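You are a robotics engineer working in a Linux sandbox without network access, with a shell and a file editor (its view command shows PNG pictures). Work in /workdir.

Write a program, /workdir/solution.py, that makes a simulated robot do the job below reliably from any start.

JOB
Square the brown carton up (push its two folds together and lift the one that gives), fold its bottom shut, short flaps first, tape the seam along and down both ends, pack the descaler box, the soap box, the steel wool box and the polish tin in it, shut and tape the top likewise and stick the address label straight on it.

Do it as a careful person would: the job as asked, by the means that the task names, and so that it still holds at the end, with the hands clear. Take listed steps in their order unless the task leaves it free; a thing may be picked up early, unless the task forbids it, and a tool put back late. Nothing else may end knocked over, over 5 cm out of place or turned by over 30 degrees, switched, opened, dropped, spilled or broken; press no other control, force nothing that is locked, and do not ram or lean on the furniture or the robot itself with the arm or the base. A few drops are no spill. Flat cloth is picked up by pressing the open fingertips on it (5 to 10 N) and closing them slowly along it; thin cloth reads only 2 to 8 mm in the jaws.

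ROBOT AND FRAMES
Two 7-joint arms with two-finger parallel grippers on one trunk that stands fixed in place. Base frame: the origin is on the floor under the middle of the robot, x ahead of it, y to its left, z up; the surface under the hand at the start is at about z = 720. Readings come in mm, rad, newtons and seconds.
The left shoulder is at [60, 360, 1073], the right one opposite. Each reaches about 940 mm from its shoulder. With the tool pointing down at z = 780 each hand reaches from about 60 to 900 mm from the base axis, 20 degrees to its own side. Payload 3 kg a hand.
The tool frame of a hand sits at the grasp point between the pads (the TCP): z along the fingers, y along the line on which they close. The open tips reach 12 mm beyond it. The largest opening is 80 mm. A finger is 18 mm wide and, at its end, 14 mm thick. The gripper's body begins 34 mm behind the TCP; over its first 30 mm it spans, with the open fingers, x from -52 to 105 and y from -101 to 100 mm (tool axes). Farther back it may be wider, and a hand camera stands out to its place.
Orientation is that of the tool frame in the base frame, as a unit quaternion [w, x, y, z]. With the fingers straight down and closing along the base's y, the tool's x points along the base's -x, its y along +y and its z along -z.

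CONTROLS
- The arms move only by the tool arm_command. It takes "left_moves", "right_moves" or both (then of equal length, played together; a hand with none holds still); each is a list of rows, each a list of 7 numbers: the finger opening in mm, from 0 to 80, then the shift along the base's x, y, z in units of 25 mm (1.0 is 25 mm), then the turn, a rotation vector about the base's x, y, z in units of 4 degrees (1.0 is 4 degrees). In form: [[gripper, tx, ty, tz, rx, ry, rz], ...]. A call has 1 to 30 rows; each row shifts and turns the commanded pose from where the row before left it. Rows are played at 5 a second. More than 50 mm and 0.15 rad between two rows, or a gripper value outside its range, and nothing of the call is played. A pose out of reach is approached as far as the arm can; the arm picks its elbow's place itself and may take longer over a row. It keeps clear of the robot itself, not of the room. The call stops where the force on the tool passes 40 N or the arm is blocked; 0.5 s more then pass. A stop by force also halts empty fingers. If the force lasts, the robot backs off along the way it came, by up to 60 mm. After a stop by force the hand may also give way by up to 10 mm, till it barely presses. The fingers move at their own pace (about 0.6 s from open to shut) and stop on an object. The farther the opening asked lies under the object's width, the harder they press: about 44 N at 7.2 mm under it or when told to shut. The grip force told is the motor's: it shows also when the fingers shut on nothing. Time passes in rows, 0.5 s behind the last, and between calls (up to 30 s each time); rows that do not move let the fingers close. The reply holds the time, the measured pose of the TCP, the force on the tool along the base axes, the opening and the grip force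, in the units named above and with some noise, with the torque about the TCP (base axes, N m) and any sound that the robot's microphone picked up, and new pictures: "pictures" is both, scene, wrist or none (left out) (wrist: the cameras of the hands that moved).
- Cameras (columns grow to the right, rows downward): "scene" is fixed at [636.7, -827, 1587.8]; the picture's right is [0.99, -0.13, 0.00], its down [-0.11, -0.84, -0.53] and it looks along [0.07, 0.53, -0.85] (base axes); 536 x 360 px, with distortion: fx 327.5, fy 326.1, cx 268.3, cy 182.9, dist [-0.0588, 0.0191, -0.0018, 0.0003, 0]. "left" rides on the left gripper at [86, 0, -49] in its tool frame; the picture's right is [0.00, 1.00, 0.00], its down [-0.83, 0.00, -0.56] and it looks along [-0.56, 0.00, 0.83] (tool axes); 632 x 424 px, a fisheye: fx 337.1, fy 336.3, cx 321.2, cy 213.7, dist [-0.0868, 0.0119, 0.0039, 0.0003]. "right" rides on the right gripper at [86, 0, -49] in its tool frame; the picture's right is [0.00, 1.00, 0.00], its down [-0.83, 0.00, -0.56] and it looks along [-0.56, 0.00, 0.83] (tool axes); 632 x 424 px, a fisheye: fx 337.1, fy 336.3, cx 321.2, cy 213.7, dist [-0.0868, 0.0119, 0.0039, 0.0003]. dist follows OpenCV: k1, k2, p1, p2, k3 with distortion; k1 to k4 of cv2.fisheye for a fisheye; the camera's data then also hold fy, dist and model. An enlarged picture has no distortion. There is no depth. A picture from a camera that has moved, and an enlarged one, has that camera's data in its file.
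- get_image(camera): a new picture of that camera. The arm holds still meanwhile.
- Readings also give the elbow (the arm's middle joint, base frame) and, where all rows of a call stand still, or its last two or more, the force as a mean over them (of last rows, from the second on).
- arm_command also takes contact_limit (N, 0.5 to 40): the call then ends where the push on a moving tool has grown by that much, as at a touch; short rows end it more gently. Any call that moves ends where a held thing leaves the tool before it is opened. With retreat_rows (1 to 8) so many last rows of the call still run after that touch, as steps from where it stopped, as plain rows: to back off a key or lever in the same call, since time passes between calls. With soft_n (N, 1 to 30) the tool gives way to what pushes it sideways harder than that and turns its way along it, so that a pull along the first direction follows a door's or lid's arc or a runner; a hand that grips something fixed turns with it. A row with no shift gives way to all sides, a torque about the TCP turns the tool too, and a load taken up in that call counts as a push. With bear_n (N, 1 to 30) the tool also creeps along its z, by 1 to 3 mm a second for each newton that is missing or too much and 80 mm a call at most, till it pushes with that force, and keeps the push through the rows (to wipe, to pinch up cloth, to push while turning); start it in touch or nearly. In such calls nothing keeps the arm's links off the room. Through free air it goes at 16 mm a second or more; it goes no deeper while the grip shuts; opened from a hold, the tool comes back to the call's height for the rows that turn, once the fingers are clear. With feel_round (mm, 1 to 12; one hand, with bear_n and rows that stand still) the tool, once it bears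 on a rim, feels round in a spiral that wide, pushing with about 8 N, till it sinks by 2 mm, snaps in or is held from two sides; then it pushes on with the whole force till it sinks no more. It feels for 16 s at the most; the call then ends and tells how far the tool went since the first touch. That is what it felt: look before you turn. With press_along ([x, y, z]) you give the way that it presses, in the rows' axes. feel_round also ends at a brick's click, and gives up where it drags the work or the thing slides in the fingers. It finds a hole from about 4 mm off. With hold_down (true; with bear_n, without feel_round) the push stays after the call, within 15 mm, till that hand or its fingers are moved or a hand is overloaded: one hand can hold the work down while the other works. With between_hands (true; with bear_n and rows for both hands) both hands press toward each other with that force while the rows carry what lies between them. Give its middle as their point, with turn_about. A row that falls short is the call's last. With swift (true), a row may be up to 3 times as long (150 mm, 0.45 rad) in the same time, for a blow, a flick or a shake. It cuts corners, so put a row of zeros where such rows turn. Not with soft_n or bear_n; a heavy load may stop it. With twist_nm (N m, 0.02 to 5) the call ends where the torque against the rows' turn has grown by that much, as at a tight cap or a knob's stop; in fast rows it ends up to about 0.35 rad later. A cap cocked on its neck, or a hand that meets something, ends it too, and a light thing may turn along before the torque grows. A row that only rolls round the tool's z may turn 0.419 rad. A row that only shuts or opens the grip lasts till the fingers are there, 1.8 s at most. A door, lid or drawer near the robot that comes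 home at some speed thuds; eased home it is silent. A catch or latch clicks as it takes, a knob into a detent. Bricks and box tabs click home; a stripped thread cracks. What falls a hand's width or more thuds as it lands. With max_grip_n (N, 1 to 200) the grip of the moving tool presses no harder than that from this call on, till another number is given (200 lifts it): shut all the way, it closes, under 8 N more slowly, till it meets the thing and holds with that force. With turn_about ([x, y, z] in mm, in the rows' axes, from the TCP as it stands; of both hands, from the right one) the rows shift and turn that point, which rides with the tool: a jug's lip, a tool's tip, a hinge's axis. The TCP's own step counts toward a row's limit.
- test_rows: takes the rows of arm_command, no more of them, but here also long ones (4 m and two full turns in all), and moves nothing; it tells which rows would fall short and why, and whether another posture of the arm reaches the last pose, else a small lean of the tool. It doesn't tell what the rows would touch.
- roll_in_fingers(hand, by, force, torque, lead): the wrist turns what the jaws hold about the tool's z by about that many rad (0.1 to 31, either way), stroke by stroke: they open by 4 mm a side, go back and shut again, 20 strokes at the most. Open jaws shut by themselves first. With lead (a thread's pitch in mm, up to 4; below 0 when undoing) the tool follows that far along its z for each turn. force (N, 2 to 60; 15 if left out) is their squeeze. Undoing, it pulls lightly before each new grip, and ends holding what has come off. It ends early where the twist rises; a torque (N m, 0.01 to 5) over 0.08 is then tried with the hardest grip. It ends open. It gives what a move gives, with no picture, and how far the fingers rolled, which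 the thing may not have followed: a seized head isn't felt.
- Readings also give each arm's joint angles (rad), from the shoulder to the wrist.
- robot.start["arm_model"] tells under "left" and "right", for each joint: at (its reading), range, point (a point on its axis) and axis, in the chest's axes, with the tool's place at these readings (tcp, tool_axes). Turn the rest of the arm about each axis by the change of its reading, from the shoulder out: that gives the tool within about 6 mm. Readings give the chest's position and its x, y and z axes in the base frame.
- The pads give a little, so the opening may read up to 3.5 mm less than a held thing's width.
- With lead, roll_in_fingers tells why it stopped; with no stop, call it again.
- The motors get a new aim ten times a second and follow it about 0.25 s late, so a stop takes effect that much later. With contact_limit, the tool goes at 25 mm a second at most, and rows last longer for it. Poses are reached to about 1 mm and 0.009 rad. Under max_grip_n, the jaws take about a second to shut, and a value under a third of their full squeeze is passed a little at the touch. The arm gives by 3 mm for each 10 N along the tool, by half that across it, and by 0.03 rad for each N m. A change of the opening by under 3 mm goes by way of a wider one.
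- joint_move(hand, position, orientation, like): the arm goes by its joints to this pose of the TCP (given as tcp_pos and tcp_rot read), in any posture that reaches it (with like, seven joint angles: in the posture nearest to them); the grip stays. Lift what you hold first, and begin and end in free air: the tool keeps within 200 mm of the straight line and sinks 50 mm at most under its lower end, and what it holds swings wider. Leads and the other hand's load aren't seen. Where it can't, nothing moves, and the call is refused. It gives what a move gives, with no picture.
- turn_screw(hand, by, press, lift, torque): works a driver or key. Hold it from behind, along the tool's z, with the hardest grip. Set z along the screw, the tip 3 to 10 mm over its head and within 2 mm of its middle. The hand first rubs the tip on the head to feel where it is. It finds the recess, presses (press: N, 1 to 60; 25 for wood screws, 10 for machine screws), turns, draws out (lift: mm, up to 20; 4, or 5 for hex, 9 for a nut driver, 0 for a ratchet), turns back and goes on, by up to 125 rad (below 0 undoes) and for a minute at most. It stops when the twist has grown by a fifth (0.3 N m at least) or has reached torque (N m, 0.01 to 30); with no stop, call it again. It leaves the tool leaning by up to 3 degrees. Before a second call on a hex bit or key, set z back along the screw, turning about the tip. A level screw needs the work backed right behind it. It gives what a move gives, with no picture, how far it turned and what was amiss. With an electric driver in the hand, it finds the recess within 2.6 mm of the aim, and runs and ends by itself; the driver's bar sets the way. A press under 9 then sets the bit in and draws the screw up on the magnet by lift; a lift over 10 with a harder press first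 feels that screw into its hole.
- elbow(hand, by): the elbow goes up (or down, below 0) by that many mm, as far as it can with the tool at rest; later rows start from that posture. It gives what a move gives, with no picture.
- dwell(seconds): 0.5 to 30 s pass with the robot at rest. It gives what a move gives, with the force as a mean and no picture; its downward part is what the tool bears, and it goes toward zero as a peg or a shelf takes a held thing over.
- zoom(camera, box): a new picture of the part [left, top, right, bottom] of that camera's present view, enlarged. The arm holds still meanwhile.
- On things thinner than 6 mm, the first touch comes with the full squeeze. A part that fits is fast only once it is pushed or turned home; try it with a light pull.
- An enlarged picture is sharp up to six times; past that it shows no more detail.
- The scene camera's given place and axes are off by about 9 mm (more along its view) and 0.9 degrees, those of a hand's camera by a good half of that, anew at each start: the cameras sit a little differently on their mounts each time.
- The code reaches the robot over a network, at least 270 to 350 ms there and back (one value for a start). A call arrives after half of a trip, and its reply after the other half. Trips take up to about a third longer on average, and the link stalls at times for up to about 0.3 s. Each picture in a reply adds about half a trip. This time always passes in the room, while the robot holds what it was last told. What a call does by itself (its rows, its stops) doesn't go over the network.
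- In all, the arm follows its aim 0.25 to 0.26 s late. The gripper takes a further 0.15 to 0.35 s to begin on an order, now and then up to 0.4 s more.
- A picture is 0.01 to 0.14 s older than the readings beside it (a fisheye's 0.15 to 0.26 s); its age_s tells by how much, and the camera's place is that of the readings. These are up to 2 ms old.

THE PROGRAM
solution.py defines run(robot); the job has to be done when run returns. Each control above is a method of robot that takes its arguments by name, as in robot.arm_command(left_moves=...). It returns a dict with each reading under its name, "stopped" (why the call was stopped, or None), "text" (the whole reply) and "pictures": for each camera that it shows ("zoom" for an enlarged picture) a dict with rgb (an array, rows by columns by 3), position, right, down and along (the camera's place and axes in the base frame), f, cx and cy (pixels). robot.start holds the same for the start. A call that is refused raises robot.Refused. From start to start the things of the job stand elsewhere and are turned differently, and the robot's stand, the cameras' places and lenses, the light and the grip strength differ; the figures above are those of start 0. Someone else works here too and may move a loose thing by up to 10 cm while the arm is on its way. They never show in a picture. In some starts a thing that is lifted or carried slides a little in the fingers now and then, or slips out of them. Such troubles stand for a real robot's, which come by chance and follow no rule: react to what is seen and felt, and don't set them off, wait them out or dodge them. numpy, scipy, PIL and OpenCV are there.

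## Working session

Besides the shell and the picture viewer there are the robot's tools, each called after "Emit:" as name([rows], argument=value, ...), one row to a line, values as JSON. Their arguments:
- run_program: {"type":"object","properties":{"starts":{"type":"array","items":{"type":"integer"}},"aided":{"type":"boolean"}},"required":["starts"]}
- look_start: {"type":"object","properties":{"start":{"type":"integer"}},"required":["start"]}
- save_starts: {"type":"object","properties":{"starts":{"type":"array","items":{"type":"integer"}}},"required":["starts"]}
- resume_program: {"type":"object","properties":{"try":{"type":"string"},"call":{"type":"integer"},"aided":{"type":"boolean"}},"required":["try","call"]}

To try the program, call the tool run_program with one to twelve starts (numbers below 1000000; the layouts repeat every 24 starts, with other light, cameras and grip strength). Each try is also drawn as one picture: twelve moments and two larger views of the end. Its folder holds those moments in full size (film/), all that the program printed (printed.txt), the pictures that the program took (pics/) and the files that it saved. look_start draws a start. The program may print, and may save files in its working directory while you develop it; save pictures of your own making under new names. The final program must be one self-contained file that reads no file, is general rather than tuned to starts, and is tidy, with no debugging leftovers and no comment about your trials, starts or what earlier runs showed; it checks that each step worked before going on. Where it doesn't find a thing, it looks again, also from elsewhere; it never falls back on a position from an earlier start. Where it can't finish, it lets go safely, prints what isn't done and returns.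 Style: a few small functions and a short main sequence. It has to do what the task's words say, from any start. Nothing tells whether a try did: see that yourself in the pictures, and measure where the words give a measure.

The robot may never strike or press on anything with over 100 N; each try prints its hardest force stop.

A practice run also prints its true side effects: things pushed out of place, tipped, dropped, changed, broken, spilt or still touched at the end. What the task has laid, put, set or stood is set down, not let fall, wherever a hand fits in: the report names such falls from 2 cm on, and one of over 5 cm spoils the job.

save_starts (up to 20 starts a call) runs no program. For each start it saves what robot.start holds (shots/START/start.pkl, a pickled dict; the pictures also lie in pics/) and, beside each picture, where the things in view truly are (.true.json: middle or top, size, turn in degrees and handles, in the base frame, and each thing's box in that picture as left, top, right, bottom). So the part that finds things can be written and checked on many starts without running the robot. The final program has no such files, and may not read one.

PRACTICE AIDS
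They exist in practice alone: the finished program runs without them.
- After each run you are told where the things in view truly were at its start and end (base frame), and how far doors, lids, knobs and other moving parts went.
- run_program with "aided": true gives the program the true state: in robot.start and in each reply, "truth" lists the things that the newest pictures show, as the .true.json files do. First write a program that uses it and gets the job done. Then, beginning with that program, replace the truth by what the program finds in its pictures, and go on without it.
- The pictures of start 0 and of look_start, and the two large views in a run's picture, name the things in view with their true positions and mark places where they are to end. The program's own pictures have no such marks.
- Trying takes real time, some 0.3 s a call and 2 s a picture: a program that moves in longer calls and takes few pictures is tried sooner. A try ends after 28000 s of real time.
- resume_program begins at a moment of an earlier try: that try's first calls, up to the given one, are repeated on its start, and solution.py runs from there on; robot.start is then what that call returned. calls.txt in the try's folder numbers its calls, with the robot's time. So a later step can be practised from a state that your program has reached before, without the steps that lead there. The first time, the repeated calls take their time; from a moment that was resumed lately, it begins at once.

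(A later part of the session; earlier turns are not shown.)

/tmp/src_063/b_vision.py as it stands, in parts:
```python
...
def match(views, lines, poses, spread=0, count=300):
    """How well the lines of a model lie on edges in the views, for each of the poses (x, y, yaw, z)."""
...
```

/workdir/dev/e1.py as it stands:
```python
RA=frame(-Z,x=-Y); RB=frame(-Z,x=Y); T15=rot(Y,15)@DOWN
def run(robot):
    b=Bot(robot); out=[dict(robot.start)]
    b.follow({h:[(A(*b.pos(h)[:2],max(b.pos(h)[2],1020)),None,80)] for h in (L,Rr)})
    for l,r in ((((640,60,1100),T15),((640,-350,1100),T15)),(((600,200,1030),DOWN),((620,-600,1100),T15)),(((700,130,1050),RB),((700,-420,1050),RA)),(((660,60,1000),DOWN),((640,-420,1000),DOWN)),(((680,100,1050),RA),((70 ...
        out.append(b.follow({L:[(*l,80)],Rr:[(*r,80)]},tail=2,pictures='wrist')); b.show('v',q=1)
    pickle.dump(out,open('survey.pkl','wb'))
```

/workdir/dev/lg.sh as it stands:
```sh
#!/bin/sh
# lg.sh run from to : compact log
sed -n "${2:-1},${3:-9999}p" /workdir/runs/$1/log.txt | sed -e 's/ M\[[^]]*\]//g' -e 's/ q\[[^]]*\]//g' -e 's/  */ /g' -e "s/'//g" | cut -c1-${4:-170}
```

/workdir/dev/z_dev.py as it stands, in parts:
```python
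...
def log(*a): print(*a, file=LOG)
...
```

View /workdir/view/h.png

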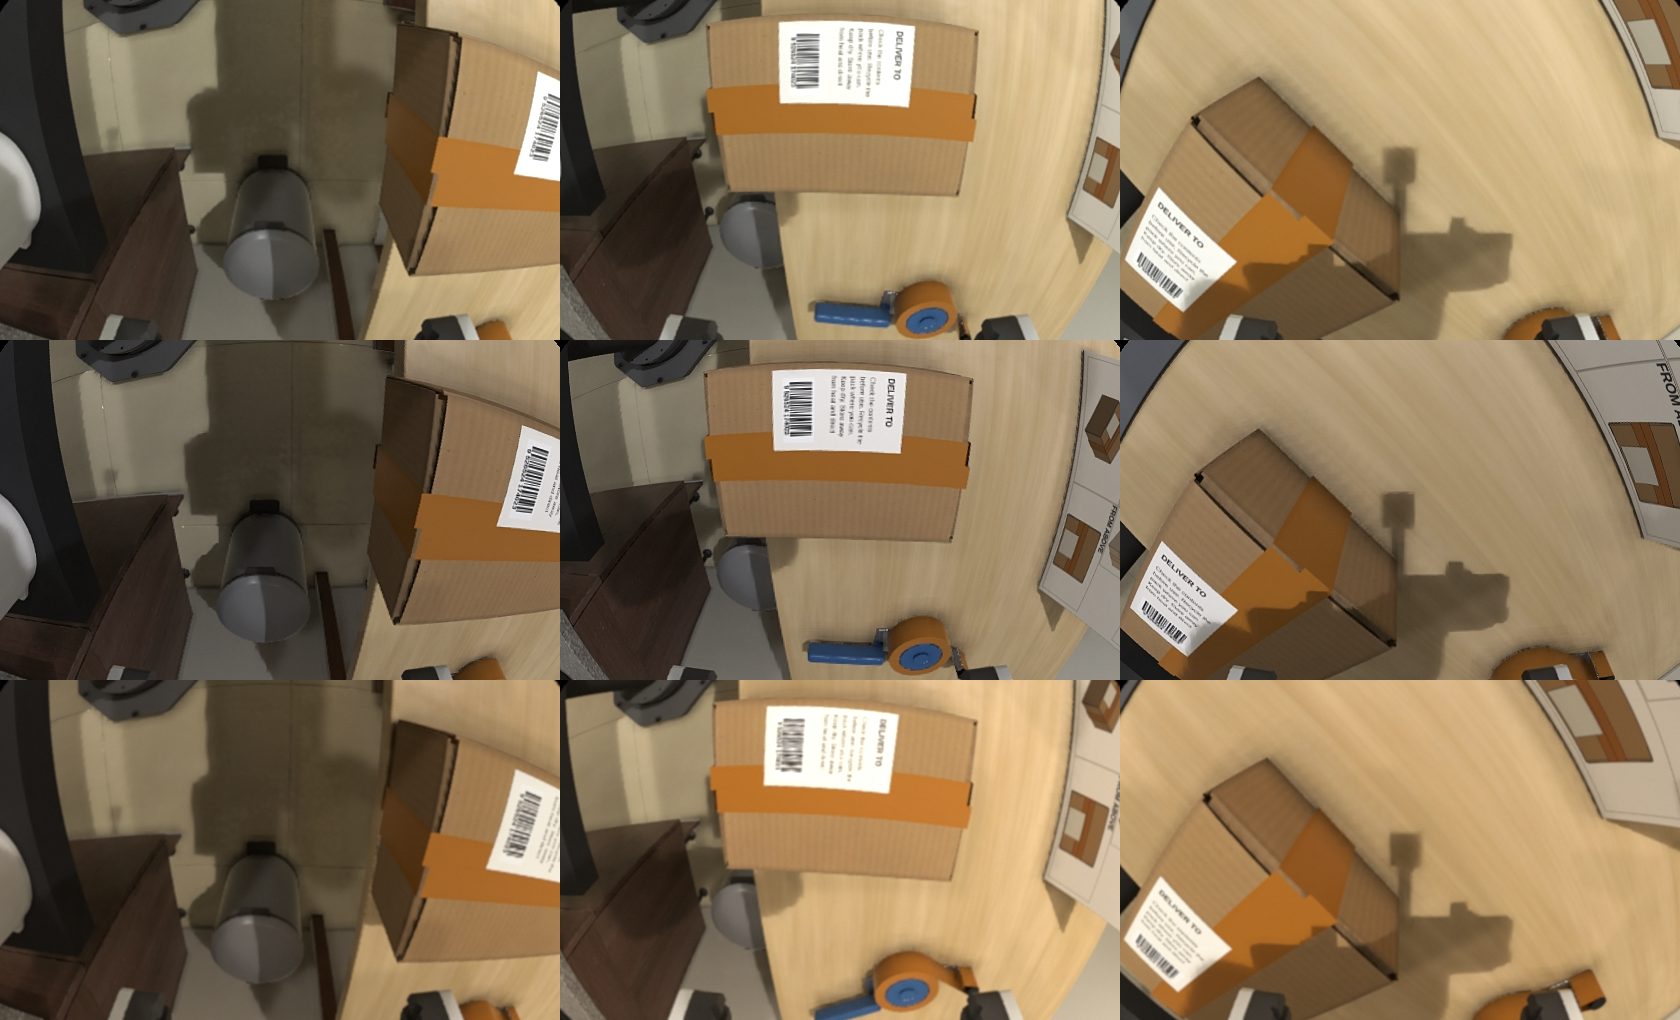

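```bash
cd /workdir && for r in 062_start4 062_start9 062_start3 063_start12 063_start16 063_start8 058_start0; do echo $r; grep -E "push_folds" runs/$r/log.txt | sed -n '3,$p' | sed -e 's/ M\[[^]]*\]//g' -e 's/ q\[[^]]*\]//g' -e 's/make_square.push_folds//' -e 's/ g[0-9.]*//g' | cut -c1-110 | head -11;  grep -A1 "flat ((" runs/$r/log.txt | grep flat | tail -1 | cut -c1-60; done; grep -n "33\b" dev/s12.py dev/e1.py | head
```

```text
062_start4
29 80s :617  l[612,-200,735] F[0,0,-1] r[609,-650,736] F[1,0,0]  
30 81s :619  l[612,-215,735] F[0,1,0]  
31 83s :620  r[609,-639,736] F[0,-1,-1] touch 
32 86s :626  l[617,-213,734] F[-1,15,2] r[608,-640,737] F[0,-16,0]  
33 88s :626  l[619,-214,734] F[2,30,4] r[608,-640,739] F[-1,-30,-1]  
34 90s :626  l[620,-214,734] F[0,32,6] r[607,-640,740] F[-1,-33,1]  
35 92s :626  l[620,-214,734] F[0,35,6] r[607,-640,740] F[0,-36,1]  
36 95s :631  r[606,-638,756] F[-1,-33,3]  
37 102s :632  r[609,-592,860] F[0,-11,6]  
38 110s :633    
39 113s :634  r[609,-652,778] F[0,0,0]  
062_start9
29 78s :617  l[626,-68,735] F[-1,-1,-1] r[603,-516,736] F[1,0,0]  
30 79s :619  l[626,-83,735] F[0,0,0]  
31 81s :620  r[604,-505,737] F[-1,1,0] touch 
32 83s :626  l[628,-79,735] F[0,12,4] r[603,-506,737] F[-1,-13,-1]  
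33 86s :626  l[630,-80,735] F[0,27,7] r[603,-505,738] F[-2,-30,1]  
34 87s :626  l[631,-80,735] F[-1,33,9] r[604,-505,738] F[-2,-33,0]  
35 91s :631  r[603,-504,755] F[-2,-32,3]  
36 97s :632  r[607,-457,858] F[0,-10,3]  
37 106s :633    
38 108s :634  r[603,-519,778] F[0,1,0]  
39 110s :635  l[625,-95,949] F[0,0,-1] r[603,-520,949] F[0,-1,-1]  
062_start3
43 108s :617  l[618,-136,735] F[0,0,0] r[608,-585,736] F[0,0,-1]  
44 109s :619  l[618,-151,735] F[0,1,0]  
45 111s :620  r[607,-575,736] F[1,-1,0] touch 
46 113s :626  l[621,-148,735] F[-2,15,3] r[607,-575,736] F[0,-14,-1]  
47 116s :626  l[623,-149,735] F[-1,28,6] r[607,-575,737] F[-1,-26,0]  
48 118s :626  l[625,-150,735] F[-2,34,8] r[606,-576,739] F[-1,-34,1]  
49 121s :631  r[606,-574,757] F[-1,-35,4]  
50 127s :632  r[608,-528,860] F[-1,-11,6]  
51 136s :633    
52 139s :634  r[607,-587,778] F[0,0,0]  
53 141s :635  l[620,-163,950] F[1,1,0] r[606,-588,950] F[0,0,0]  
063_start12
36 88s :624  l[611,-127,734] F[0,1,-1] r[610,-577,737] F[0,0,0]  
37 90s :626  l[611,-143,734] F[0,0,0]  
38 91s :627  r[609,-568,737] F[-1,0,0] touch 
39 94s :633  l[614,-140,734] F[-1,15,4] r[609,-567,738] F[0,-15,0]  
40 96s :633  l[616,-141,734] F[-2,30,7] r[609,-568,739] F[1,-27,1]  
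41 98s :633  l[618,-141,734] F[-2,36,8] r[608,-568,740] F[0,-35,0]  
42 101s :638  r[608,-566,758] F[0,-35,4]  
43 107s :639  r[610,-519,859] F[0,-10,3]  
44 116s :640    
45 119s :641  r[609,-580,778] F[1,0,1]  
46 121s :642  l[611,-158,948] F[1,0,-2] r[610,-580,950] F[0,0,-1]  
063_start16
38 92s :624  l[608,-135,734] F[0,0,0] r[606,-586,736] F[0,0,0]  
39 93s :626  l[608,-150,735] F[0,0,-1]  
40 95s :627  r[604,-575,736] F[0,-2,1] touch 
41 97s :633  l[612,-148,734] F[-1,15,4] r[604,-575,736] F[0,-15,0]  
42 100s :633  l[614,-149,734] F[-1,28,8] r[604,-575,737] F[0,-30,1]  
43 102s :633  l[614,-149,734] F[-1,33,8] r[603,-575,738] F[0,-34,0]  
44 105s :638  r[603,-573,756] F[0,-34,4]  
45 111s :639  r[605,-528,858] F[-1,-10,4]  
46 120s :640    
47 123s :641  r[606,-588,778] F[0,1,-1]  
48 125s :642  l[612,-162,952] F[1,0,0] r[604,-588,948] F[1,0,0]  
063_start8
43 107s :624  l[600,-115,735] F[-1,0,0] r[617,-564,737] F[0,-1,1]  
44 108s :626  l[601,-130,734] F[-1,-1,0]  
45 110s :627  r[617,-553,737] F[-1,0,0] touch 
46 113s :633  l[604,-127,735] F[-2,14,4] r[616,-554,738] F[0,-13,-1]  
47 115s :633  l[606,-128,735] F[-4,28,8] r[615,-555,740] F[1,-29,1]  
48 117s :633  l[607,-128,735] F[-5,32,8] r[615,-555,741] F[0,-32,0]  
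49 118s :633  l[608,-128,735] F[-4,36,9] r[615,-555,741] F[1,-36,0]  
50 122s :638  r[616,-553,758] F[0,-35,4]  
51 128s :639  r[615,-505,859] F[1,-10,1]  
52 137s :640    
53 140s :641  r[617,-566,779] F[0,0,0]  
058_start0
29 78s :609  l[608,-236,736] F[0,-1,0] r[600,-684,737] F[0,0,0]  
30 80s :611  l[607,-252,736] F[0,0,-1]  
31 82s :612  r[599,-677,737] F[0,-1,-1] touch 
32 83s :618  l[609,-249,736] F[0,8,0] r[597,-676,738] F[-1,-8,1]  TXT ['left hand out of reach, approached as 
33 84s :618  l[609,-247,736] F[0,11,1] r[598,-674,738] F[0,-12,0]  TXT ['left hand out of reach, approached as
34 86s :618  l[610,-246,736] F[2,23,3] r[597,-673,740] F[0,-25,0]  
35 88s :618  l[610,-246,736] F[2,29,3] r[597,-672,741] F[-1,-30,1]  
36 90s :618  l[610,-245,736] F[2,30,3] r[596,-671,742] F[-2,-32,0]  TXT ['left hand out of reach, approached a
37 93s :623  r[596,-670,758] F[-2,-30,2]  
38 99s :624  r[599,-623,861] F[0,-9,4]  
39 108s :625    
dev/s12.py:15:        if f>33.5: break
```

```bash
cd /workdir && cat > dev/an.sh <<'E'
#!/bin/sh
# anomalies in runs
for r in "$@"; do echo "#### $r"; grep -E "STOP|OVERR|MISS|leant|out of reach|REFUSED|Traceback|thud|shows tape False|back_off:|=====" /workdir/runs/$r/log.txt | grep -v "crease_short.*held thing" | sed -e 's/ M\[[^]]*\]//g' -e 's/ q\[[^]]*\]//g' -e 's/  */ /g' -e "s/'//g" -e 's/approached as far as the arm can//' -e 's/===== \(.\) .* after call/=\1@/' -e 's/; the commanded.*TXT/ TXT/' | cut -c1-190 | awk '/^=/{printf "%s ",$0;n=1;next}{if(n)print "";n=0;print}END{print ""}'; done
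E
chmod +x dev/an.sh; dev/an.sh 063_start12 063_start16 063_start8; for s in 12 16 8; do grep -E "heard|gun in hand" runs/063_start$s/log.txt | sed -e 's/.*tape_\([a-z]*\)_end.*heard/\1/' -e 's/.*run_gun.*heard/top/' -e "s/[]']//g" | tr '\n' '|' | sed 's/  */ /g' | cut -c1-900; echo; done
```

```text
#### 063_start12
=0@ 19 
 OVERRIDDEN
=1@ 72 =2@ 123 =3@ 169 =4@ 191 =5@ 291 
 OVERRIDDEN
=6@ 337 
385 936s lay_tape/take_gun:923 r[649,-660,866] F[-2,0,2] g0.0 STOP row 9 (right hand): the held thing left the tool; the commanded pose is now the measured 
 MISS lay_tape stopped in row 9 (right hand): the held thing left the tool; the commanded pose is now the measured one
390 943s tape_seam/back_off:393 J r[561,-660,1080] F[1,0,0] g12.2 
=7@ 436 
#### 063_start16
=0@ 21 =1@ 74 =2@ 125 =3@ 171 =4@ 193 =5@ 307 
 OVERRIDDEN
=6@ 353 =7@ 399 
#### 063_start8
=0@ 19 =1@ 80 
 OVERRIDDEN
 OVERRIDDEN
 OVERRIDDEN
 OVERRIDDEN
=2@ 130 =3@ 176 
 OVERRIDDEN
=4@ 198 
 OVERRIDDEN
 OVERRIDDEN
 OVERRIDDEN
 OVERRIDDEN
 OVERRIDDEN
 OVERRIDDEN
289 719s pack_goods/push_to_far_end:1231 r[650,-304,1031] F[0,0,-1] g0.0 TXT [right hand out of reach, : row 9 (row 9: joint 7 at its end (1 is at the shoulder); short by 2.0 mm and 0.07 rad
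293 730s pack_goods/back_off:393 J r[560,-315,1080] F[0,0,-1] g12.0 
 OVERRIDDEN
 OVERRIDDEN
300 749s pack_goods/push_to_far_end:1231 r[648,-306,1031] F[0,0,0] g0.0 TXT [right hand out of reach, : row 9 (row 9: joint 7 at its end (1 is at the shoulder); short by 2.0 mm and 0.07 rad)
304 759s pack_goods/back_off:393 J r[560,-317,1080] F[1,0,0] g11.9 
 OVERRIDDEN
 OVERRIDDEN
 OVERRIDDEN
 OVERRIDDEN
 OVERRIDDEN
=5@ 391 
 OVERRIDDEN
 OVERRIDDEN
 OVERRIDDEN
 OVERRIDDEN
=6@ 436 
 OVERRIDDEN
 OVERRIDDEN
=7@ 482 
 OVERRIDDEN

 gun in hand [29.1 29.8 [-0.7 0.4 28.8| gun in hand [28.4 28.2 [-0.6 -0.1 28.9|far: rip, rip|far: rip|top: rip, rip, rip, rip, rip, rip|near: rip|near: rip|near: snap| gun in hand [29.8 29.1 [-0.2 0.3 28.3| gun in hand [29.3 29.5 [-0.1 0.4 28.3|far: rip|far: rip|top: rip, rip, rip, rip|near: rip|near: rip, rip|near: rip|near: rip|368 899s tape_seam/lay_tape:1003 r[438,-455,1057 F[-1,0,-4 M[-0.0,0.2,0.0 g22.4 q[-1.0,0.2,0.2,2.3,1.0,2.0,-0.1 TXT [heard: snap| gun in hand [30.1 29.4 [-0.8 0.4 27.6| gun in hand [31. 30.5 [-1.3 -0.1 27.7| gun in hand [30.2 30.6 [-2.1 0.1 27.5|far: rip|far: rip|far: rip|top: rip, rip, rip, rip|near: rip|near: rip|near: snap, rip, snap, rip, snap, rip, snap, rip|

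 gun in hand [32.5 32.9 [-0.3 -0.1 27.7| gun in hand [31.5 31.7 [-0.7 -0. 27.6|far: rip, rip|far: rip|top: rip, rip, rip, rip, rip|near: rip|near: rip|near: snap| gun in hand [30.1 29.4 [-0.1 -0.4 30.1| gun in hand [29.1 29.4 [-0.7 -0.1 30.1|far: rip|far: rip|far: rip|top: rip, rip, rip, rip, rip|near: rip|near: rip, snap, rip|near: snap, rip, snap, rip, snap|

 gun in hand [45.6 41.6 [-8. 0.9 27.1| gun in hand [39.1 39.7 [-7.7 0. 27.2|far: rip|far: rip|far: rip|top: rip, rip, rip, rip, rip|near: rip|near: snap| gun in hand [38.6 40.8 [-7.1 -0.5 28.4| gun in hand [38.9 39.2 [-7.6 0.6 28.8|far: rip|far: rip|far: rip|top: rip, rip, rip, rip, rip, rip|near: rip|near: rip|near: snap|
```

```bash
cd /workdir && a=$(grep -n "===== 7" runs/063_start8/log.txt | cut -d: -f1); dev/lg.sh 063_start8 $a $((a+52)) 150; python3 - <<'E'
import re,glob,collections
for f in ['runs/063_start16/log.txt']:
    t0=0; T=collections.Counter()
    for l in open(f):
        m=re.match(r'(\d+) (\d+)s (\S+)',l)
        if m:
            t=int(m[2]); T[m[3].split('/')[-1].split(':')[0]]+=t-t0; t0=t
    print(T.most_common(30))
E
```

```text
===== 7 stick the label on after call 482
483 1148s stick_label:1338 J l[480,260,1080] F[0,0,0] g0.1 
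484 1152s peel_label/find_label:528 r[666,7,1019] F[-1,-1,-1] g80.2 
 label (872.2,70.0/1.4 s0.71) ([864.0, 68.0, 795.0], -89.0, 0, [794.0, 796.0])
 ERR(8.2,2.0/0.4)
 brightness 250.36269629216338
486 1155s stick_label/peel_label:1306 r[660,-222,1040] F[0,0,0] g39.8 
487 1158s stick_label/peel_label:1307 J r[700,-200,1000] F[0,1,0] g39.8 
488 1161s stick_label/peel_label:1308 r[781,67,810] F[0,-1,0] g39.8 
489 1164s stick_label/peel_label:1309 r[820,69,806] F[-1,0,0] g39.8 
490 1167s stick_label/peel_label:1310 r[824,69,817] F[-1,0,0] g0.5 
491 1170s stick_label/peel_label:1311 r[795,69,872] F[1,0,0] g0.5 
492 1172s stick_label/peel_label:1312 r[755,67,943] F[1,0,0] g0.5 
 brightness 97.13875627819422
494 1177s stick_label/lay_label:1324 r[636,-275,943] F[0,1,0] g0.5 
495 1182s stick_label/lay_label:1325 r[602,-272,860] F[1,-1,0] g0.5 
496 1184s stick_label/lay_label:1326 r[601,-272,859] F[0,0,-1] g11.8 
497 1189s stick_label/lay_label:1327 r[547,-269,894] F[0,0,1] g11.8 
498 1191s stick_label/lay_label:1328 r[581,-272,1033] F[-1,0,0] g11.8 
499 1193s stick_label/lay_label:1329 J r[645,-318,1058] F[1,1,0] g11.8 
500 1197s stick_label/find_laid_label:1334 r[646,-297,1018] F[0,1,0] g79.8 
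 label (632.4,-280.6/-4.0 s0.59) ([633.0, -276.0, 825.0], -94.0, 0, [825.0, 825.0])
 ERR(-0.6,-4.6/0.0)
503 1202s stick_label:1343 r[676,-284,854] F[0,-1,0] g29.5 
504 1204s stick_label:1344 r[676,-284,838] F[0,-1,1] g29.6 touch 
505 1205s stick_label:1345 r[677,-284,855] F[0,0,0] g29.7 
506 1206s stick_label:1343 r[648,-281,852] F[1,0,0] g29.7 
507 1209s stick_label:1344 r[648,-281,838] F[0,0,0] g29.7 touch 
508 1210s stick_label:1345 r[647,-282,855] F[0,0,0] g29.7 
509 1211s stick_label:1343 r[618,-279,852] F[1,0,0] g29.7 
510 1214s stick_label:1344 r[618,-280,838] F[0,0,0] g29.7 touch 
511 1215s stick_label:1345 r[617,-280,855] F[1,0,0] g29.7 
512 1216s stick_label:1343 r[587,-278,854] F[0,0,0] g29.7 
513 1218s stick_label:1344 r[588,-277,838] F[0,0,1] g29.7 touch 
514 1220s stick_label:1345 r[587,-277,855] F[-1,1,0] g29.7 
515 1221s stick_label:1346 r[588,-278,956] F[1,1,0] g29.7 
516 1224s stick_label/find_shut:984 r[646,-319,1059] F[0,1,0] g80.1 
 shut (648.1,-327.1/-3.3 s0.46) ([648.0, -231.0, 772.0], -4.0, 90) {backT: 90, frontT: 90, rightT: 90, leftT: 93, backwall: 92, backB: 90, frontB: 90,
 ERR(3.0,-9.6/0.7)
 OVERRIDDEN
519 1227s stick_label/find_laid_label:1334 r[646,-297,1018] F[0,0,-1] g80.1 
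 label (632.6,-280.2/-4.0 s0.60) ([633.0, -275.0, 825.0], -94.0, 0, [825.0, 825.0])
 ERR(-0.4,-5.2/0.0)
522 1230s r[646,-297,1049] F[0,-1,-1] g80.1 
523 1232s r[430,-303,948] F[0,0,0] g80.1 
525 1235s r[647,-319,1068] F[0,0,0] g80.1 
527 1238s r[822,-348,928] F[0,0,0] g80.1 
529 1244s r[600,-600,1080] F[0,0,-1] g80.1 
END 529 ([648.0, -231.0, 772.0], -4.0, 90) {rightT: 90, backT: 90, frontT: 90, backwall: 92, backB: 90, leftT: 93, frontB: 90, leftB: 90}
[('pick', 89), ('lower_in', 79), ('crease_short', 71), ('fold_short', 55), ('find_open', 53), ('roll_square', 46), ('push_folds', 41), ('tape_far_end', 39), ('press_at', 35), ('push_to_far_end', 34), ('tape_near_end', 33), ('turn_over', 30), ('take_gun', 29), ('return_gun', 29), ('stick_label', 27), ('find_gun', 26), ('draw_near', 21), ('stand_up', 21), ('fold_long', 21), ('lay_label', 21), ('calibrate_cameras', 20), ('peel_label', 20), ('find_shut', 18), ('pinch_leg', 17), ('right_beside', 16), ('find_flat', 14), ('park', 14), ('run_gun', 13), ('left_beside', 12), ('lift_off', 12)]
```

```bash
cd /workdir && ls src dev && wc -l src/* && cat src/a_base* src/b_vision*
```

```text
dev:
an.sh
cl.py
e1.py
ed.py
flip.py
gun1.py
gun2.py
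gun3.py
k1.py
k2.py
kin.py
label.py
lay.py
lg.sh
lib0.py
mk.sh
mock.py
mock_more.py
mont.py
pack1.py
pack2.py
s12.py
s3.py
s4.py
s5.py
stat.py
t1.py
t_cal.py
t_plan.py
t_trace.py
tape_a_full.py
tape_b.py
tape_top.py
tile.py
tl.py
top.py
tp.py
tv.py
u.py
v1.py
z_dev.py

src:
a_base.py
b_vision.py
c_things.py
d_arms.py
e_square.py
f_flaps.py
g_tape.py
h_pack.py
i_label.py
y_main.py
   71 src/a_base.py
  167 src/b_vision.py
   80 src/c_things.py
  164 src/d_arms.py
  231 src/e_square.py
  158 src/f_flaps.py
  197 src/g_tape.py
  215 src/h_pack.py
   66 src/i_label.py
   23 src/y_main.py
 1372 total
"""Squares a flat carton up, shuts and tapes its bottom, packs it, shuts and tapes its top and labels it.

Lengths are in mm, angles in degrees, forces in N. A carton's own frame has x along its seam.
"""
import contextlib
import itertools
import re

import cv2
import numpy as np
from scipy.optimize import least_squares
from scipy.spatial.transform import Rotation

LEFT, RIGHT = 'left', 'right'
X, Y, Z = np.eye(3)
TABLE = 720.0


class Failed(Exception):
    """A step that could not be done."""


def vec(*values):
    return np.array(values, float)


def unit(v):
    return v / np.linalg.norm(v, axis=-1, keepdims=True)


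def sin(angle):
    return np.sin(np.radians(angle))


def cos(angle):
    return np.cos(np.radians(angle))


def rot(axis, angle):
    return Rotation.from_rotvec(unit(axis) * np.radians(angle)).as_matrix()


def tool(fingers, camera):
    """The tool's axes, given where its fingers point and on which side its camera is."""
    z = unit(fingers)
    x = unit(camera - (camera @ z) * z)
    return np.column_stack([x, np.cross(z, x), z])


def wrap(angle, period=360):
    return (angle + period / 2) % period - period / 2


DOWN, CAMERA_LEFT, CAMERA_RIGHT = tool(-Z, -X), tool(-Z, Y), tool(-Z, -Y)


class Place:
    """A level frame; calling it turns its own coordinates into the base's."""

    def __init__(self, x, y, yaw, z=TABLE, score=0.0):
        self.origin, self.yaw, self.axes, self.score = vec(x, y, z), yaw, rot(Z, yaw), score

    def __call__(self, x, y, z):
        return self.origin + self.axes @ vec(x, y, z)

    def local(self, point):
        return (point - self.origin) @ self.axes

    def near(self, other, shift, turn):
        return np.linalg.norm((self.origin - other.origin)[:2]) < shift and abs(wrap(self.yaw - other.yaw)) < turn


# ---------------------------------------------------------------- pictures

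class View:
    """A picture of a hand's camera; mount is how far that camera sits off its given place."""

    def __init__(self, picture, mount):
        self.picture, self.rgb = picture, picture['rgb']
        given = np.column_stack([picture['right'], picture['down'], picture['along']])
        self.origin = picture['position'] + given @ mount[:3]
        self.axes = given @ Rotation.from_rotvec(np.radians(mount[3:])).as_matrix()
        self.centre, self.focal = vec(picture['cx'], picture['cy']), vec(picture['f'], picture['fy'])
        self.edges = {}

    def _stretch(self, angle):
        k, a2 = self.picture['dist'], angle * angle
        return 1 + a2 * (k[0] + a2 * (k[1] + a2 * (k[2] + a2 * k[3])))

    def project(self, points):
        p = (points - self.origin) @ self.axes
        radius = np.hypot(p[..., 0], p[..., 1]) + 1e-9
        angle = np.arctan2(radius, p[..., 2])
        return self.centre + self.focal * p[..., :2] * (angle * self._stretch(angle) / radius)[..., None]

    def rays(self, pixels):
        p = (pixels - self.centre) / self.focal
        angle = radius = np.hypot(p[..., 0], p[..., 1]) + 1e-9
        for _ in range(10):
            angle = radius / self._stretch(angle)
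        return np.concatenate([p * (np.sin(angle) / radius)[..., None], np.cos(angle)[..., None]], -1) @ self.axes.T

    def sees(self, pixels):
        """Which pixels lie in the lens's circle and clear of the open fingers."""
        u, v = np.moveaxis(pixels - self.centre, -1, 0)
        inside = (pixels > 3).all(-1) & (pixels < vec(*self.rgb.shape[1::-1]) - 4).all(-1) & (u * u + v * v < 315 ** 2)
        return inside & ((v < 85) | (np.abs(u) < 110))

    def colours(self, points):
        """The colours at points in space; NaN where the picture does not show them."""
        pixels = self.project(points)
        found = sample(self.rgb.astype(np.float32), pixels)
        found[~self.sees(pixels)] = np.nan
        return found


def sample(image, pixels):
    """Bilinear lookup."""
    u = np.clip(pixels[..., 0], 0, image.shape[1] - 1.001)
    v = np.clip(pixels[..., 1], 0, image.shape[0] - 1.001)
    i, j = v.astype(int), u.astype(int)
    a, b = (v - i)[..., None], (u - j)[..., None]
    return (image[i, j] * (1 - b) + image[i, j + 1] * b) * (1 - a) + (image[i + 1, j] * (1 - b) + image[i + 1, j + 1] * b) * a


def calibrate(pictures):
    """Finds the camera's mount: the one with which the rays to one spot from different pictures meet."""
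    sift, matcher, spots = cv2.SIFT_create(contrastThreshold=0.02), cv2.BFMatcher(), []
    for picture in pictures:
        keys, marks = sift.detectAndCompute(cv2.cvtColor(picture['rgb'], cv2.COLOR_RGB2GRAY), None)
        pixels = np.array([key.pt for key in keys]) - 0.25
        seen = View(picture, np.zeros(6)).sees(pixels)
        spots.append((pixels[seen], marks[seen]))
    pairs = []
    for i, j in itertools.combinations(range(len(pictures)), 2):
        good = [a for a, b in matcher.knnMatch(spots[i][1], spots[j][1], k=2) if a.distance < 0.75 * b.distance]
        pairs.append((i, j, spots[i][0][[m.queryIdx for m in good]], spots[j][0][[m.trainIdx for m in good]]))

    def misses(mount):
        views, parts = [View(picture, mount) for picture in pictures], []
        for i, j, first, second in pairs:
            base, a, b = unit(views[j].origin - views[i].origin), views[i].rays(first), views[j].rays(second)
            across_a, across_b = np.cross(base, a), np.cross(base, b)
            parts.append(np.sum(across_a * b, -1) / np.sqrt(np.sum(across_a ** 2 + across_b ** 2, -1)) * views[i].focal[0])
        return np.concatenate(parts + [mount / vec(6, 6, 6, 0.6, 0.6, 0.6)])

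    mount = np.zeros(6)
    for scale in (4, 1.5, 0.5):
        mount = least_squares(misses, mount, loss='cauchy', f_scale=scale, x_scale=vec(10, 10, 10, 1, 1, 1)).x
    return mount


def edge_maps(view, spread):
    """For each of eight directions, how clearly an edge runs that way within spread pixels (0 to 1)."""
    if spread not in view.edges:
        if spread:
            disc = cv2.getStructuringElement(cv2.MORPH_ELLIPSE, (2 * spread + 1,) * 2)
            maps = [cv2.dilate(m, disc) for m in edge_maps(view, 0)]
        else:
            light = cv2.GaussianBlur(np.log(view.rgb.astype(np.float32) + 20), (0, 0), 0.7)
            du, dv = cv2.Sobel(light, -1, 1, 0, scale=1 / 8), cv2.Sobel(light, -1, 0, 1, scale=1 / 8)
            across = [np.linalg.norm(dv * cos(a) - du * sin(a), axis=-1) for a in np.arange(8) * 22.5]
            clear = [np.maximum(across[k] - across[k - 4], 0) for k in range(8)]
            seen = view.sees(np.dstack(np.meshgrid(np.arange(light.shape[1]), np.arange(light.shape[0]))))
            maps = [np.where(seen, c / (c + 0.06), 0.1).astype(np.float32) for c in clear]
        view.edges[spread] = np.stack(maps)
    return view.edges[spread]


def outline(*corners):
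    """The lines round a polygon."""
    return list(zip(corners, corners[1:] + corners[:1]))


def rectangle(length, width, z, x=0, y=0):
    return outline(*[(x + a * length / 2, y + b * width / 2, z) for a, b in ((1, 1), (-1, 1), (-1, -1), (1, -1))])


def circle(radius, z, x=0, y=0):
    return outline(*[(x + radius * cos(a), y + radius * sin(a), z) for a in range(0, 360, 15)])


def match(views, lines, poses, spread=0, count=300):
    """How well the lines of a model lie on edges in the views, for each of the poses (x, y, yaw, z)."""
    lines = np.array(lines, float)
    lengths = np.linalg.norm(lines[:, 1] - lines[:, 0], axis=1)
    along = np.interp((np.arange(count) + 0.5) / count * lengths.sum(), np.r_[0, lengths.cumsum()], np.arange(len(lines) + 1))
    start, end = np.moveaxis(lines[along.astype(int)], 1, 0)
    points = start + (end - start) * (along % 1)[:, None]
    total = np.zeros(len(poses))
    for yaw in np.unique(poses[:, 2]):
        chosen = poses[:, 2] == yaw
        placed = points @ rot(Z, yaw).T + poses[chosen][:, None, [0, 1, 3]]
        middle = placed.mean(0)
        for view in views:
            way = view.project(middle + unit(end - start) @ rot(Z, yaw).T) - view.project(middle)
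            kind = np.round(np.arctan2(way[:, 1], way[:, 0]) * 8 / np.pi).astype(int) % 8
            maps = edge_maps(view, spread)
            pixels = np.clip(view.project(placed), 0, vec(*maps.shape[:0:-1]) - 1)
            pixels[..., 1] += kind * maps.shape[1]
            total[chosen] += sample(maps.reshape(-1, maps.shape[2], 1), pixels).mean((1, 2))
    return total / len(views)


def grid(middle, reach, turn, step, turn_step):
    shifts = np.arange(-(reach // step), reach // step + 1) * step
    turns = np.arange(-(turn // turn_step), turn // turn_step + 1) * turn_step
    return middle + np.array(list(itertools.product(shifts, shifts, turns, [0])))


def fit(views, lines, guess, reach, turn):
    """The place of a model within reach and turn of a guess; its score tells how well it lies on edges."""
    turn_step = np.degrees(6 / np.linalg.norm(np.array(lines, float)[..., :2], axis=-1).max())
    poses = grid(vec(*guess.origin[:2], guess.yaw, guess.origin[2]), reach, turn, 5, turn_step)
    scores, found = match(views, lines, poses, 3, 90), []
    for _ in range(5):
        pose = poses[scores.argmax()]
        scores[(np.abs(poses - pose) < vec(8, 8, 1.5 * turn_step, 1)).all(1)] = 0
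        for step, spread in ((2, 1), (1, 0), (0.4, 0)):
            nearby = grid(pose, 2 * step, 2 * step * turn_step / 5, step, step * turn_step / 5)
            fine = match(views, lines, nearby, spread)
            pose = nearby[fine.argmax()]
        found.append(Place(*pose, score=fine.max()))
    return max(found, key=lambda place: place.score)


def tinted(colours, hue, saturation, value=0.12):
    """Which colours have a hue (degrees) and a saturation in the given ranges."""
    shown = np.nan_to_num(colours).astype(np.float32).reshape(-1, 1, 3) / 255
    h, s, v = np.moveaxis(cv2.cvtColor(shown, cv2.COLOR_RGB2HSV).reshape(colours.shape), -1, 0)
    return ((h - hue[0]) % 360 <= hue[1] - hue[0]) & (s >= saturation[0]) & (s <= saturation[1]) & (v > value)


def patch(place, xs, ys, z, step=2):
    """Points over a level rectangle of a frame."""
    x, y = np.meshgrid(np.arange(xs[0], xs[1] + 1, step), np.arange(ys[0], ys[1] + 1, step))
    return np.dstack([x, y, np.full(x.shape, z)]) @ place.axes.T + place.origin
```

```bash
cd /workdir && cat src/c_things* src/d_arms*
```

```text
# ---------------------------------------------------------------- the things and how they look

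def mirrored(lines, axis):
    flip = np.where(np.arange(3) == axis, -1, 1)
    return list(lines) + [(vec(*a) * flip, vec(*b) * flip) for a, b in lines]


def flat_carton(rise=2.0):
    """The flat carton, about the middle of its lower long wall, with its short walls at an angle."""
    def short(x, s):
        return x, 114 - s * cos(rise), 5.5 + s * sin(rise)

    def long(x, s):
        return x, short(x, 168)[1] - s, short(x, 168)[2] + 2
    return mirrored([(short(0, 0), short(47, 0)), (short(47, 4), short(131.5, 4)), (short(131.5, 4), short(131.5, 164)),
                     (short(47, 164), short(131.5, 164)), (long(51, 1), long(137, 1)), (long(137, 1), long(137, 235)),
                     (long(0, 235), long(137, 235))], 0)


TAPE_GUN = (rectangle(127, 20, 44, -89, -17) + circle(53.5, 55, 34, 8) + circle(37, 55, 34, 8) + circle(12, 55, 140, -50.5))
LABEL, LABEL_HEIGHT = rectangle(114, 76, 0), 795.0
BOARD, BOARD_TOP = rectangle(220, 170, 6), 726.0
BASKET, BASKET_TOP = rectangle(498, 288, 85), 805.0

# The goods' sizes, ranges of hue and least saturations.
TIN, STEEL_WOOL, SOAP, DESCALER = 'polish tin', 'steel wool box', 'soap box', 'descaler box'
GOODS = {TIN: ((54, 54, 31), (340, 374), 0.4), STEEL_WOOL: ((90, 50, 42), (40, 66), 0.68),
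         SOAP: ((85, 54, 32), (95, 165), 0.3), DESCALER: ((95, 45, 50), (196, 245), 0.35)}


def good_lines(size):
    length, width, height = size
    if length == width:
        return circle(length / 2, height) + circle(length / 2, 0)[::2]
    return rectangle(length, width, height) * 2 + rectangle(length, width, 0)


def spot_good(view, name, floor, xs, ys):
    """Where the colour of a good shows most over a part of a floor; None if it does not show."""
    size, hue, saturation = GOODS[name]
    area = patch(floor, xs, ys, size[2] * 0.8, 4)
    mask = tinted(view.colours(area), hue, (saturation, 1)).astype(np.float32)
    share = cv2.GaussianBlur(cv2.blur(mask, (13, 13)), (0, 0), 3)
    return area.reshape(-1, 3)[share.argmax()] if share.max() > 0.06 else None


FAR, NEAR, LEFT_FLAP, RIGHT_FLAP = (1, 0), (-1, 0), (0, 1), (0, -1)
UNFOLDED = dict.fromkeys((FAR, NEAR, LEFT_FLAP, RIGHT_FLAP), 0)
BOTTOM_UP, UPRIGHT = TABLE + 183, TABLE + 98


def flap_lines(flap, angle):
    """A flap of the standing carton that is folded in by an angle. The short flaps' hinges are at z = 0."""
    out, along = vec(*flap, 0), vec(*flap[::-1], 0) * (80 if flap[0] else 117)
    hinge = out * 121.5 if flap[0] else out * 86.5 + Z * 3.5
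    up, face = Z * cos(angle) - out * sin(angle), (out * cos(angle) + Z * sin(angle)) * 1.75
    edges = [hinge + up * 85 + face] + [hinge + up * 85 - face] * int(angle < 45) + [hinge + face] * int(angle >= 45)
    return [(p - along, p + along) for p in edges] + [(hinge + side, hinge + side + up * 85) for side in (along, -along)]


def skewed(lines, box):
    """The creases keep the carton two degrees out of square."""
    skew = sin(2) if box.origin[2] == BOTTOM_UP else -sin(2)
    return np.array(lines, float) @ (np.eye(3) + skew * np.outer(Y, X))


def open_carton(angles):
    corners = mirrored(mirrored([((120, 85, 0), (120, 85, -90))], 0), 1)
    return corners + [line for flap, angle in angles.items() for line in flap_lines(flap, angle)]


def lying_carton(lean):
    """The squared carton on its long wall, about that wall's middle."""
    y, z = 172 * sin(lean), 172 * cos(lean) + 4
    return mirrored(mirrored([((51, 118, 0), (137, 118, 0))], 1) + [((137, -118, 2), (137, 118, 2))], 0) + mirrored(
        [((137, y - 118, z), (137, y + 118, z))] + [((0, y + side, z), (137, y + side, z)) for side in (-120, 120)], 0)


SHUT_CARTON = mirrored([((-117, 88, 4), (117, 88, 4))], 1) + mirrored([((123, -84, 1), (123, 84, 1))], 0)


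# ---------------------------------------------------------------- the arms

class Stopped(Failed):
    """A move that ended before its time."""


class Short(Stopped):
    """A move that ended at a pose out of reach."""


class Hand:
    """One arm with its readings, the pose that it was last told, and its camera."""

    def __init__(self, robot, name):
        self.robot, self.name, self.side = robot, name, 1 if name == LEFT else -1
        self.readings, self.heard, self.mount = dict(robot.start), '', np.zeros(6)
        self.aim, self.gap, self.load, self.view = self.pose(), 80, False, None

    def read(self, what):
        return np.array(self.readings[f'{self.name}_{what}'], float)

    def pose(self):
        return self.read('tcp_pos'), Rotation.from_quat(np.roll(self.read('tcp_rot'), -1)).as_matrix()

    def call(self, control, **arguments):
        self.readings.update(getattr(self.robot, control)(**arguments))

    def follow(self, path, **options):
        return play({self: path}, **options)

    def move(self, position=None, axes=None, gap=None, **options):
        """Goes straight to a pose; a wide turn about the upright goes by way of the wrist's middle."""
        wide = axes is not None and axes[:, 0] @ self.aim[1][:, 0] < -0.5 and max(axes[2, 2], self.aim[1][2, 2]) < -0.8
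        halfway = [((self.aim[0] + position) / 2, DOWN, gap)] if wide else []
        return self.follow(halfway + [(position, axes, gap)], **options)

    def shift(self, offset, **options):
        return self.move(self.aim[0] + offset, **options)

    def rise(self, height, **options):
        self.shift(Z * max(height - self.aim[0][2], 0), **options)

    def touch(self, offset, force=4, step=4):
        """Moves on till something is felt, and tells whether anything was."""
        return self.shift(offset, step=step, contact_limit=force)

    def bear(self, force, along=-Z, offset=0, **options):
        """Presses with a force, on the spot or while moving, and keeps it up afterwards."""
        self.shift(offset, bear_n=force, press_along=list(along), hold_down=True, **options)

    def grip(self, least, most, force=200):
        """Shuts the fingers and tells whether they hold something of the expected thickness."""
        self.move(gap=0, tail=5, max_grip_n=force)
        self.load = bool(least < self.read('opening') < most)
        return self.load

    def release(self, gap):
        self.load = False
        self.move(gap=min(gap, 80), tail=3, brushing=True)

    def withdraw(self):
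        """Sets down what the hand still holds and backs away."""
        if self.load:
            self.touch(Z * (TABLE + 25 - self.aim[0][2]))
        self.release(self.read('opening') + 12)
        with contextlib.suppress(Short):
            self.shift(-45 * self.aim[1][:, 2], step=15, brushing=True)
        with contextlib.suppress(Short):
            self.rise(1020 if self.aim[1][2, 2] < -0.5 else 890, brushing=True)

    def back_off(self):
        self.withdraw()
        self.go_home(vec(560, self.aim[0][1], 1080))

    def jump(self, position, axes, like):
        """Goes to a pose by the joints, in the posture nearest to a given one."""
        self.call('joint_move', hand=self.name, position=list(position), like=like,
                  orientation=list(np.roll(Rotation.from_matrix(axes).as_quat(), 1)))
        self.aim = self.pose()
        if self.readings['stopped']:
            raise Stopped(self.readings['stopped'])

    def wait(self, seconds):
        self.call('dwell', seconds=seconds)

    def go_home(self, position):
        self.jump(position, DOWN, [0.44, 0.44, 0.07, 1.6, 0, 1.1, 0.5] if self.side > 0 else [-0.6, 0.2, 0, 1.7, 0, 1.1, -0.5])

    def look(self, position=None, axes=None):
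        if position is not None:
            with contextlib.suppress(Short):
                self.move(position, axes, None if self.load else 80, tail=1)
        self.call('get_image', camera=self.name)
        self.view = View(self.readings['pictures'][self.name], self.mount)
        return self.view

    def reaches(self, position, axes):
        return np.linalg.norm(position - 207 * axes[:, 2] - vec(60, 360 * self.side, 1073)) < 785


def row(before, after):
    """The command that leads from one (position, axes) to the next (position, axes, gap)."""
    turn = np.degrees(Rotation.from_matrix(after[1] @ before[1].T).as_rotvec())
    return [float(after[2]), *((after[0] - before[0]) / 25).tolist(), *(turn / 4).tolist()]


def in_steps(paths, step):
    """Cuts the hands' paths of (position, axes, gap) into equally many short steps; None keeps a value."""
    steps = {hand: [(*hand.aim, hand.gap)] for hand in paths}
    for goals in zip(*paths.values()):
        goals = {hand: [old if new is None else new for old, new in zip(steps[hand][-1], goal)]
                 for hand, goal in zip(paths, goals)}
        turns = {hand: Rotation.from_matrix(goals[hand][1] @ steps[hand][-1][1].T).as_rotvec() for hand in paths}
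        count = int(max(max(np.linalg.norm(goals[hand][0] - steps[hand][-1][0]) / step, np.linalg.norm(turns[hand]) / 0.14)
                        for hand in paths) - 1e-6) + 1
        for hand, (position, _, gap) in goals.items():
            start, axes, _ = steps[hand][-1]
            steps[hand] += [(start + (position - start) * t, Rotation.from_rotvec(turns[hand] * t).as_matrix() @ axes, gap)
                            for t in np.arange(1, count + 1) / count]
    return {hand: poses[1:] for hand, poses in steps.items()}


def play(paths, step=45, tail=0, brushing=False, **options):
    """Moves the hands along their paths together and tells whether a touch that was asked for ended it.

    Brushing fingers may lose what they touch and go on; any other stop raises Stopped."""
    steps = {hand: poses + poses[-1:] * tail for hand, poses in in_steps(paths, step).items()}
    first = next(iter(paths))
    while steps[first]:
        moves = {f'{hand.name}_moves': [row(a, b) for a, b in zip([hand.aim] + poses, poses[:30])] for hand, poses in steps.items()}
        reply = first.robot.arm_command(**moves, **options)
        stopped, short = reply['stopped'] or '', ''.join(re.findall(r'\w+ hand out of reach.*', reply['text']))
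        done, lost = int(re.search(r'row (\d+)|$', stopped + short).group(1) or 30), 'left the tool' in stopped
        for hand, poses in steps.items():
            hand.readings.update(reply)
            hand.heard += ''.join(re.findall(r'heard:.*', reply['text']))
            *hand.aim, hand.gap = poses[:done][-1]
            at_rest = tail and len(poses) <= 30 and np.linalg.norm(hand.read('contact_force')) < 2
            if stopped or at_rest or 'bear_n' in options or f'{hand.name} hand' in short:
                hand.aim = hand.pose()
            hand.load &= not (lost and f'{hand.name} hand' in stopped)
        if lost and brushing:
            return play({hand: poses[done:] or poses[-1:] for hand, poses in steps.items()}, step, 0, brushing, **options)
        if stopped and (lost or 'contact_limit' not in options):
            raise Stopped(stopped)
        if short and not stopped and any(np.linalg.norm(poses[-1][0] - hand.aim[0]) > 15 for hand, poses in steps.items()):
            raise Short(short)
        if stopped or short:
            return bool(stopped)
        steps = {hand: poses[30:] for hand, poses in steps.items()}
    return False


def attempt(what, step, left, right, *arguments, tries=3):
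    """Repeats a step till it reports success; after a move that was stopped the right hand backs away first."""
    for _ in range(tries):
        try:
            if step(left, right, *arguments):
                return
        except Stopped:
            right.back_off()
    raise Failed(what)
```

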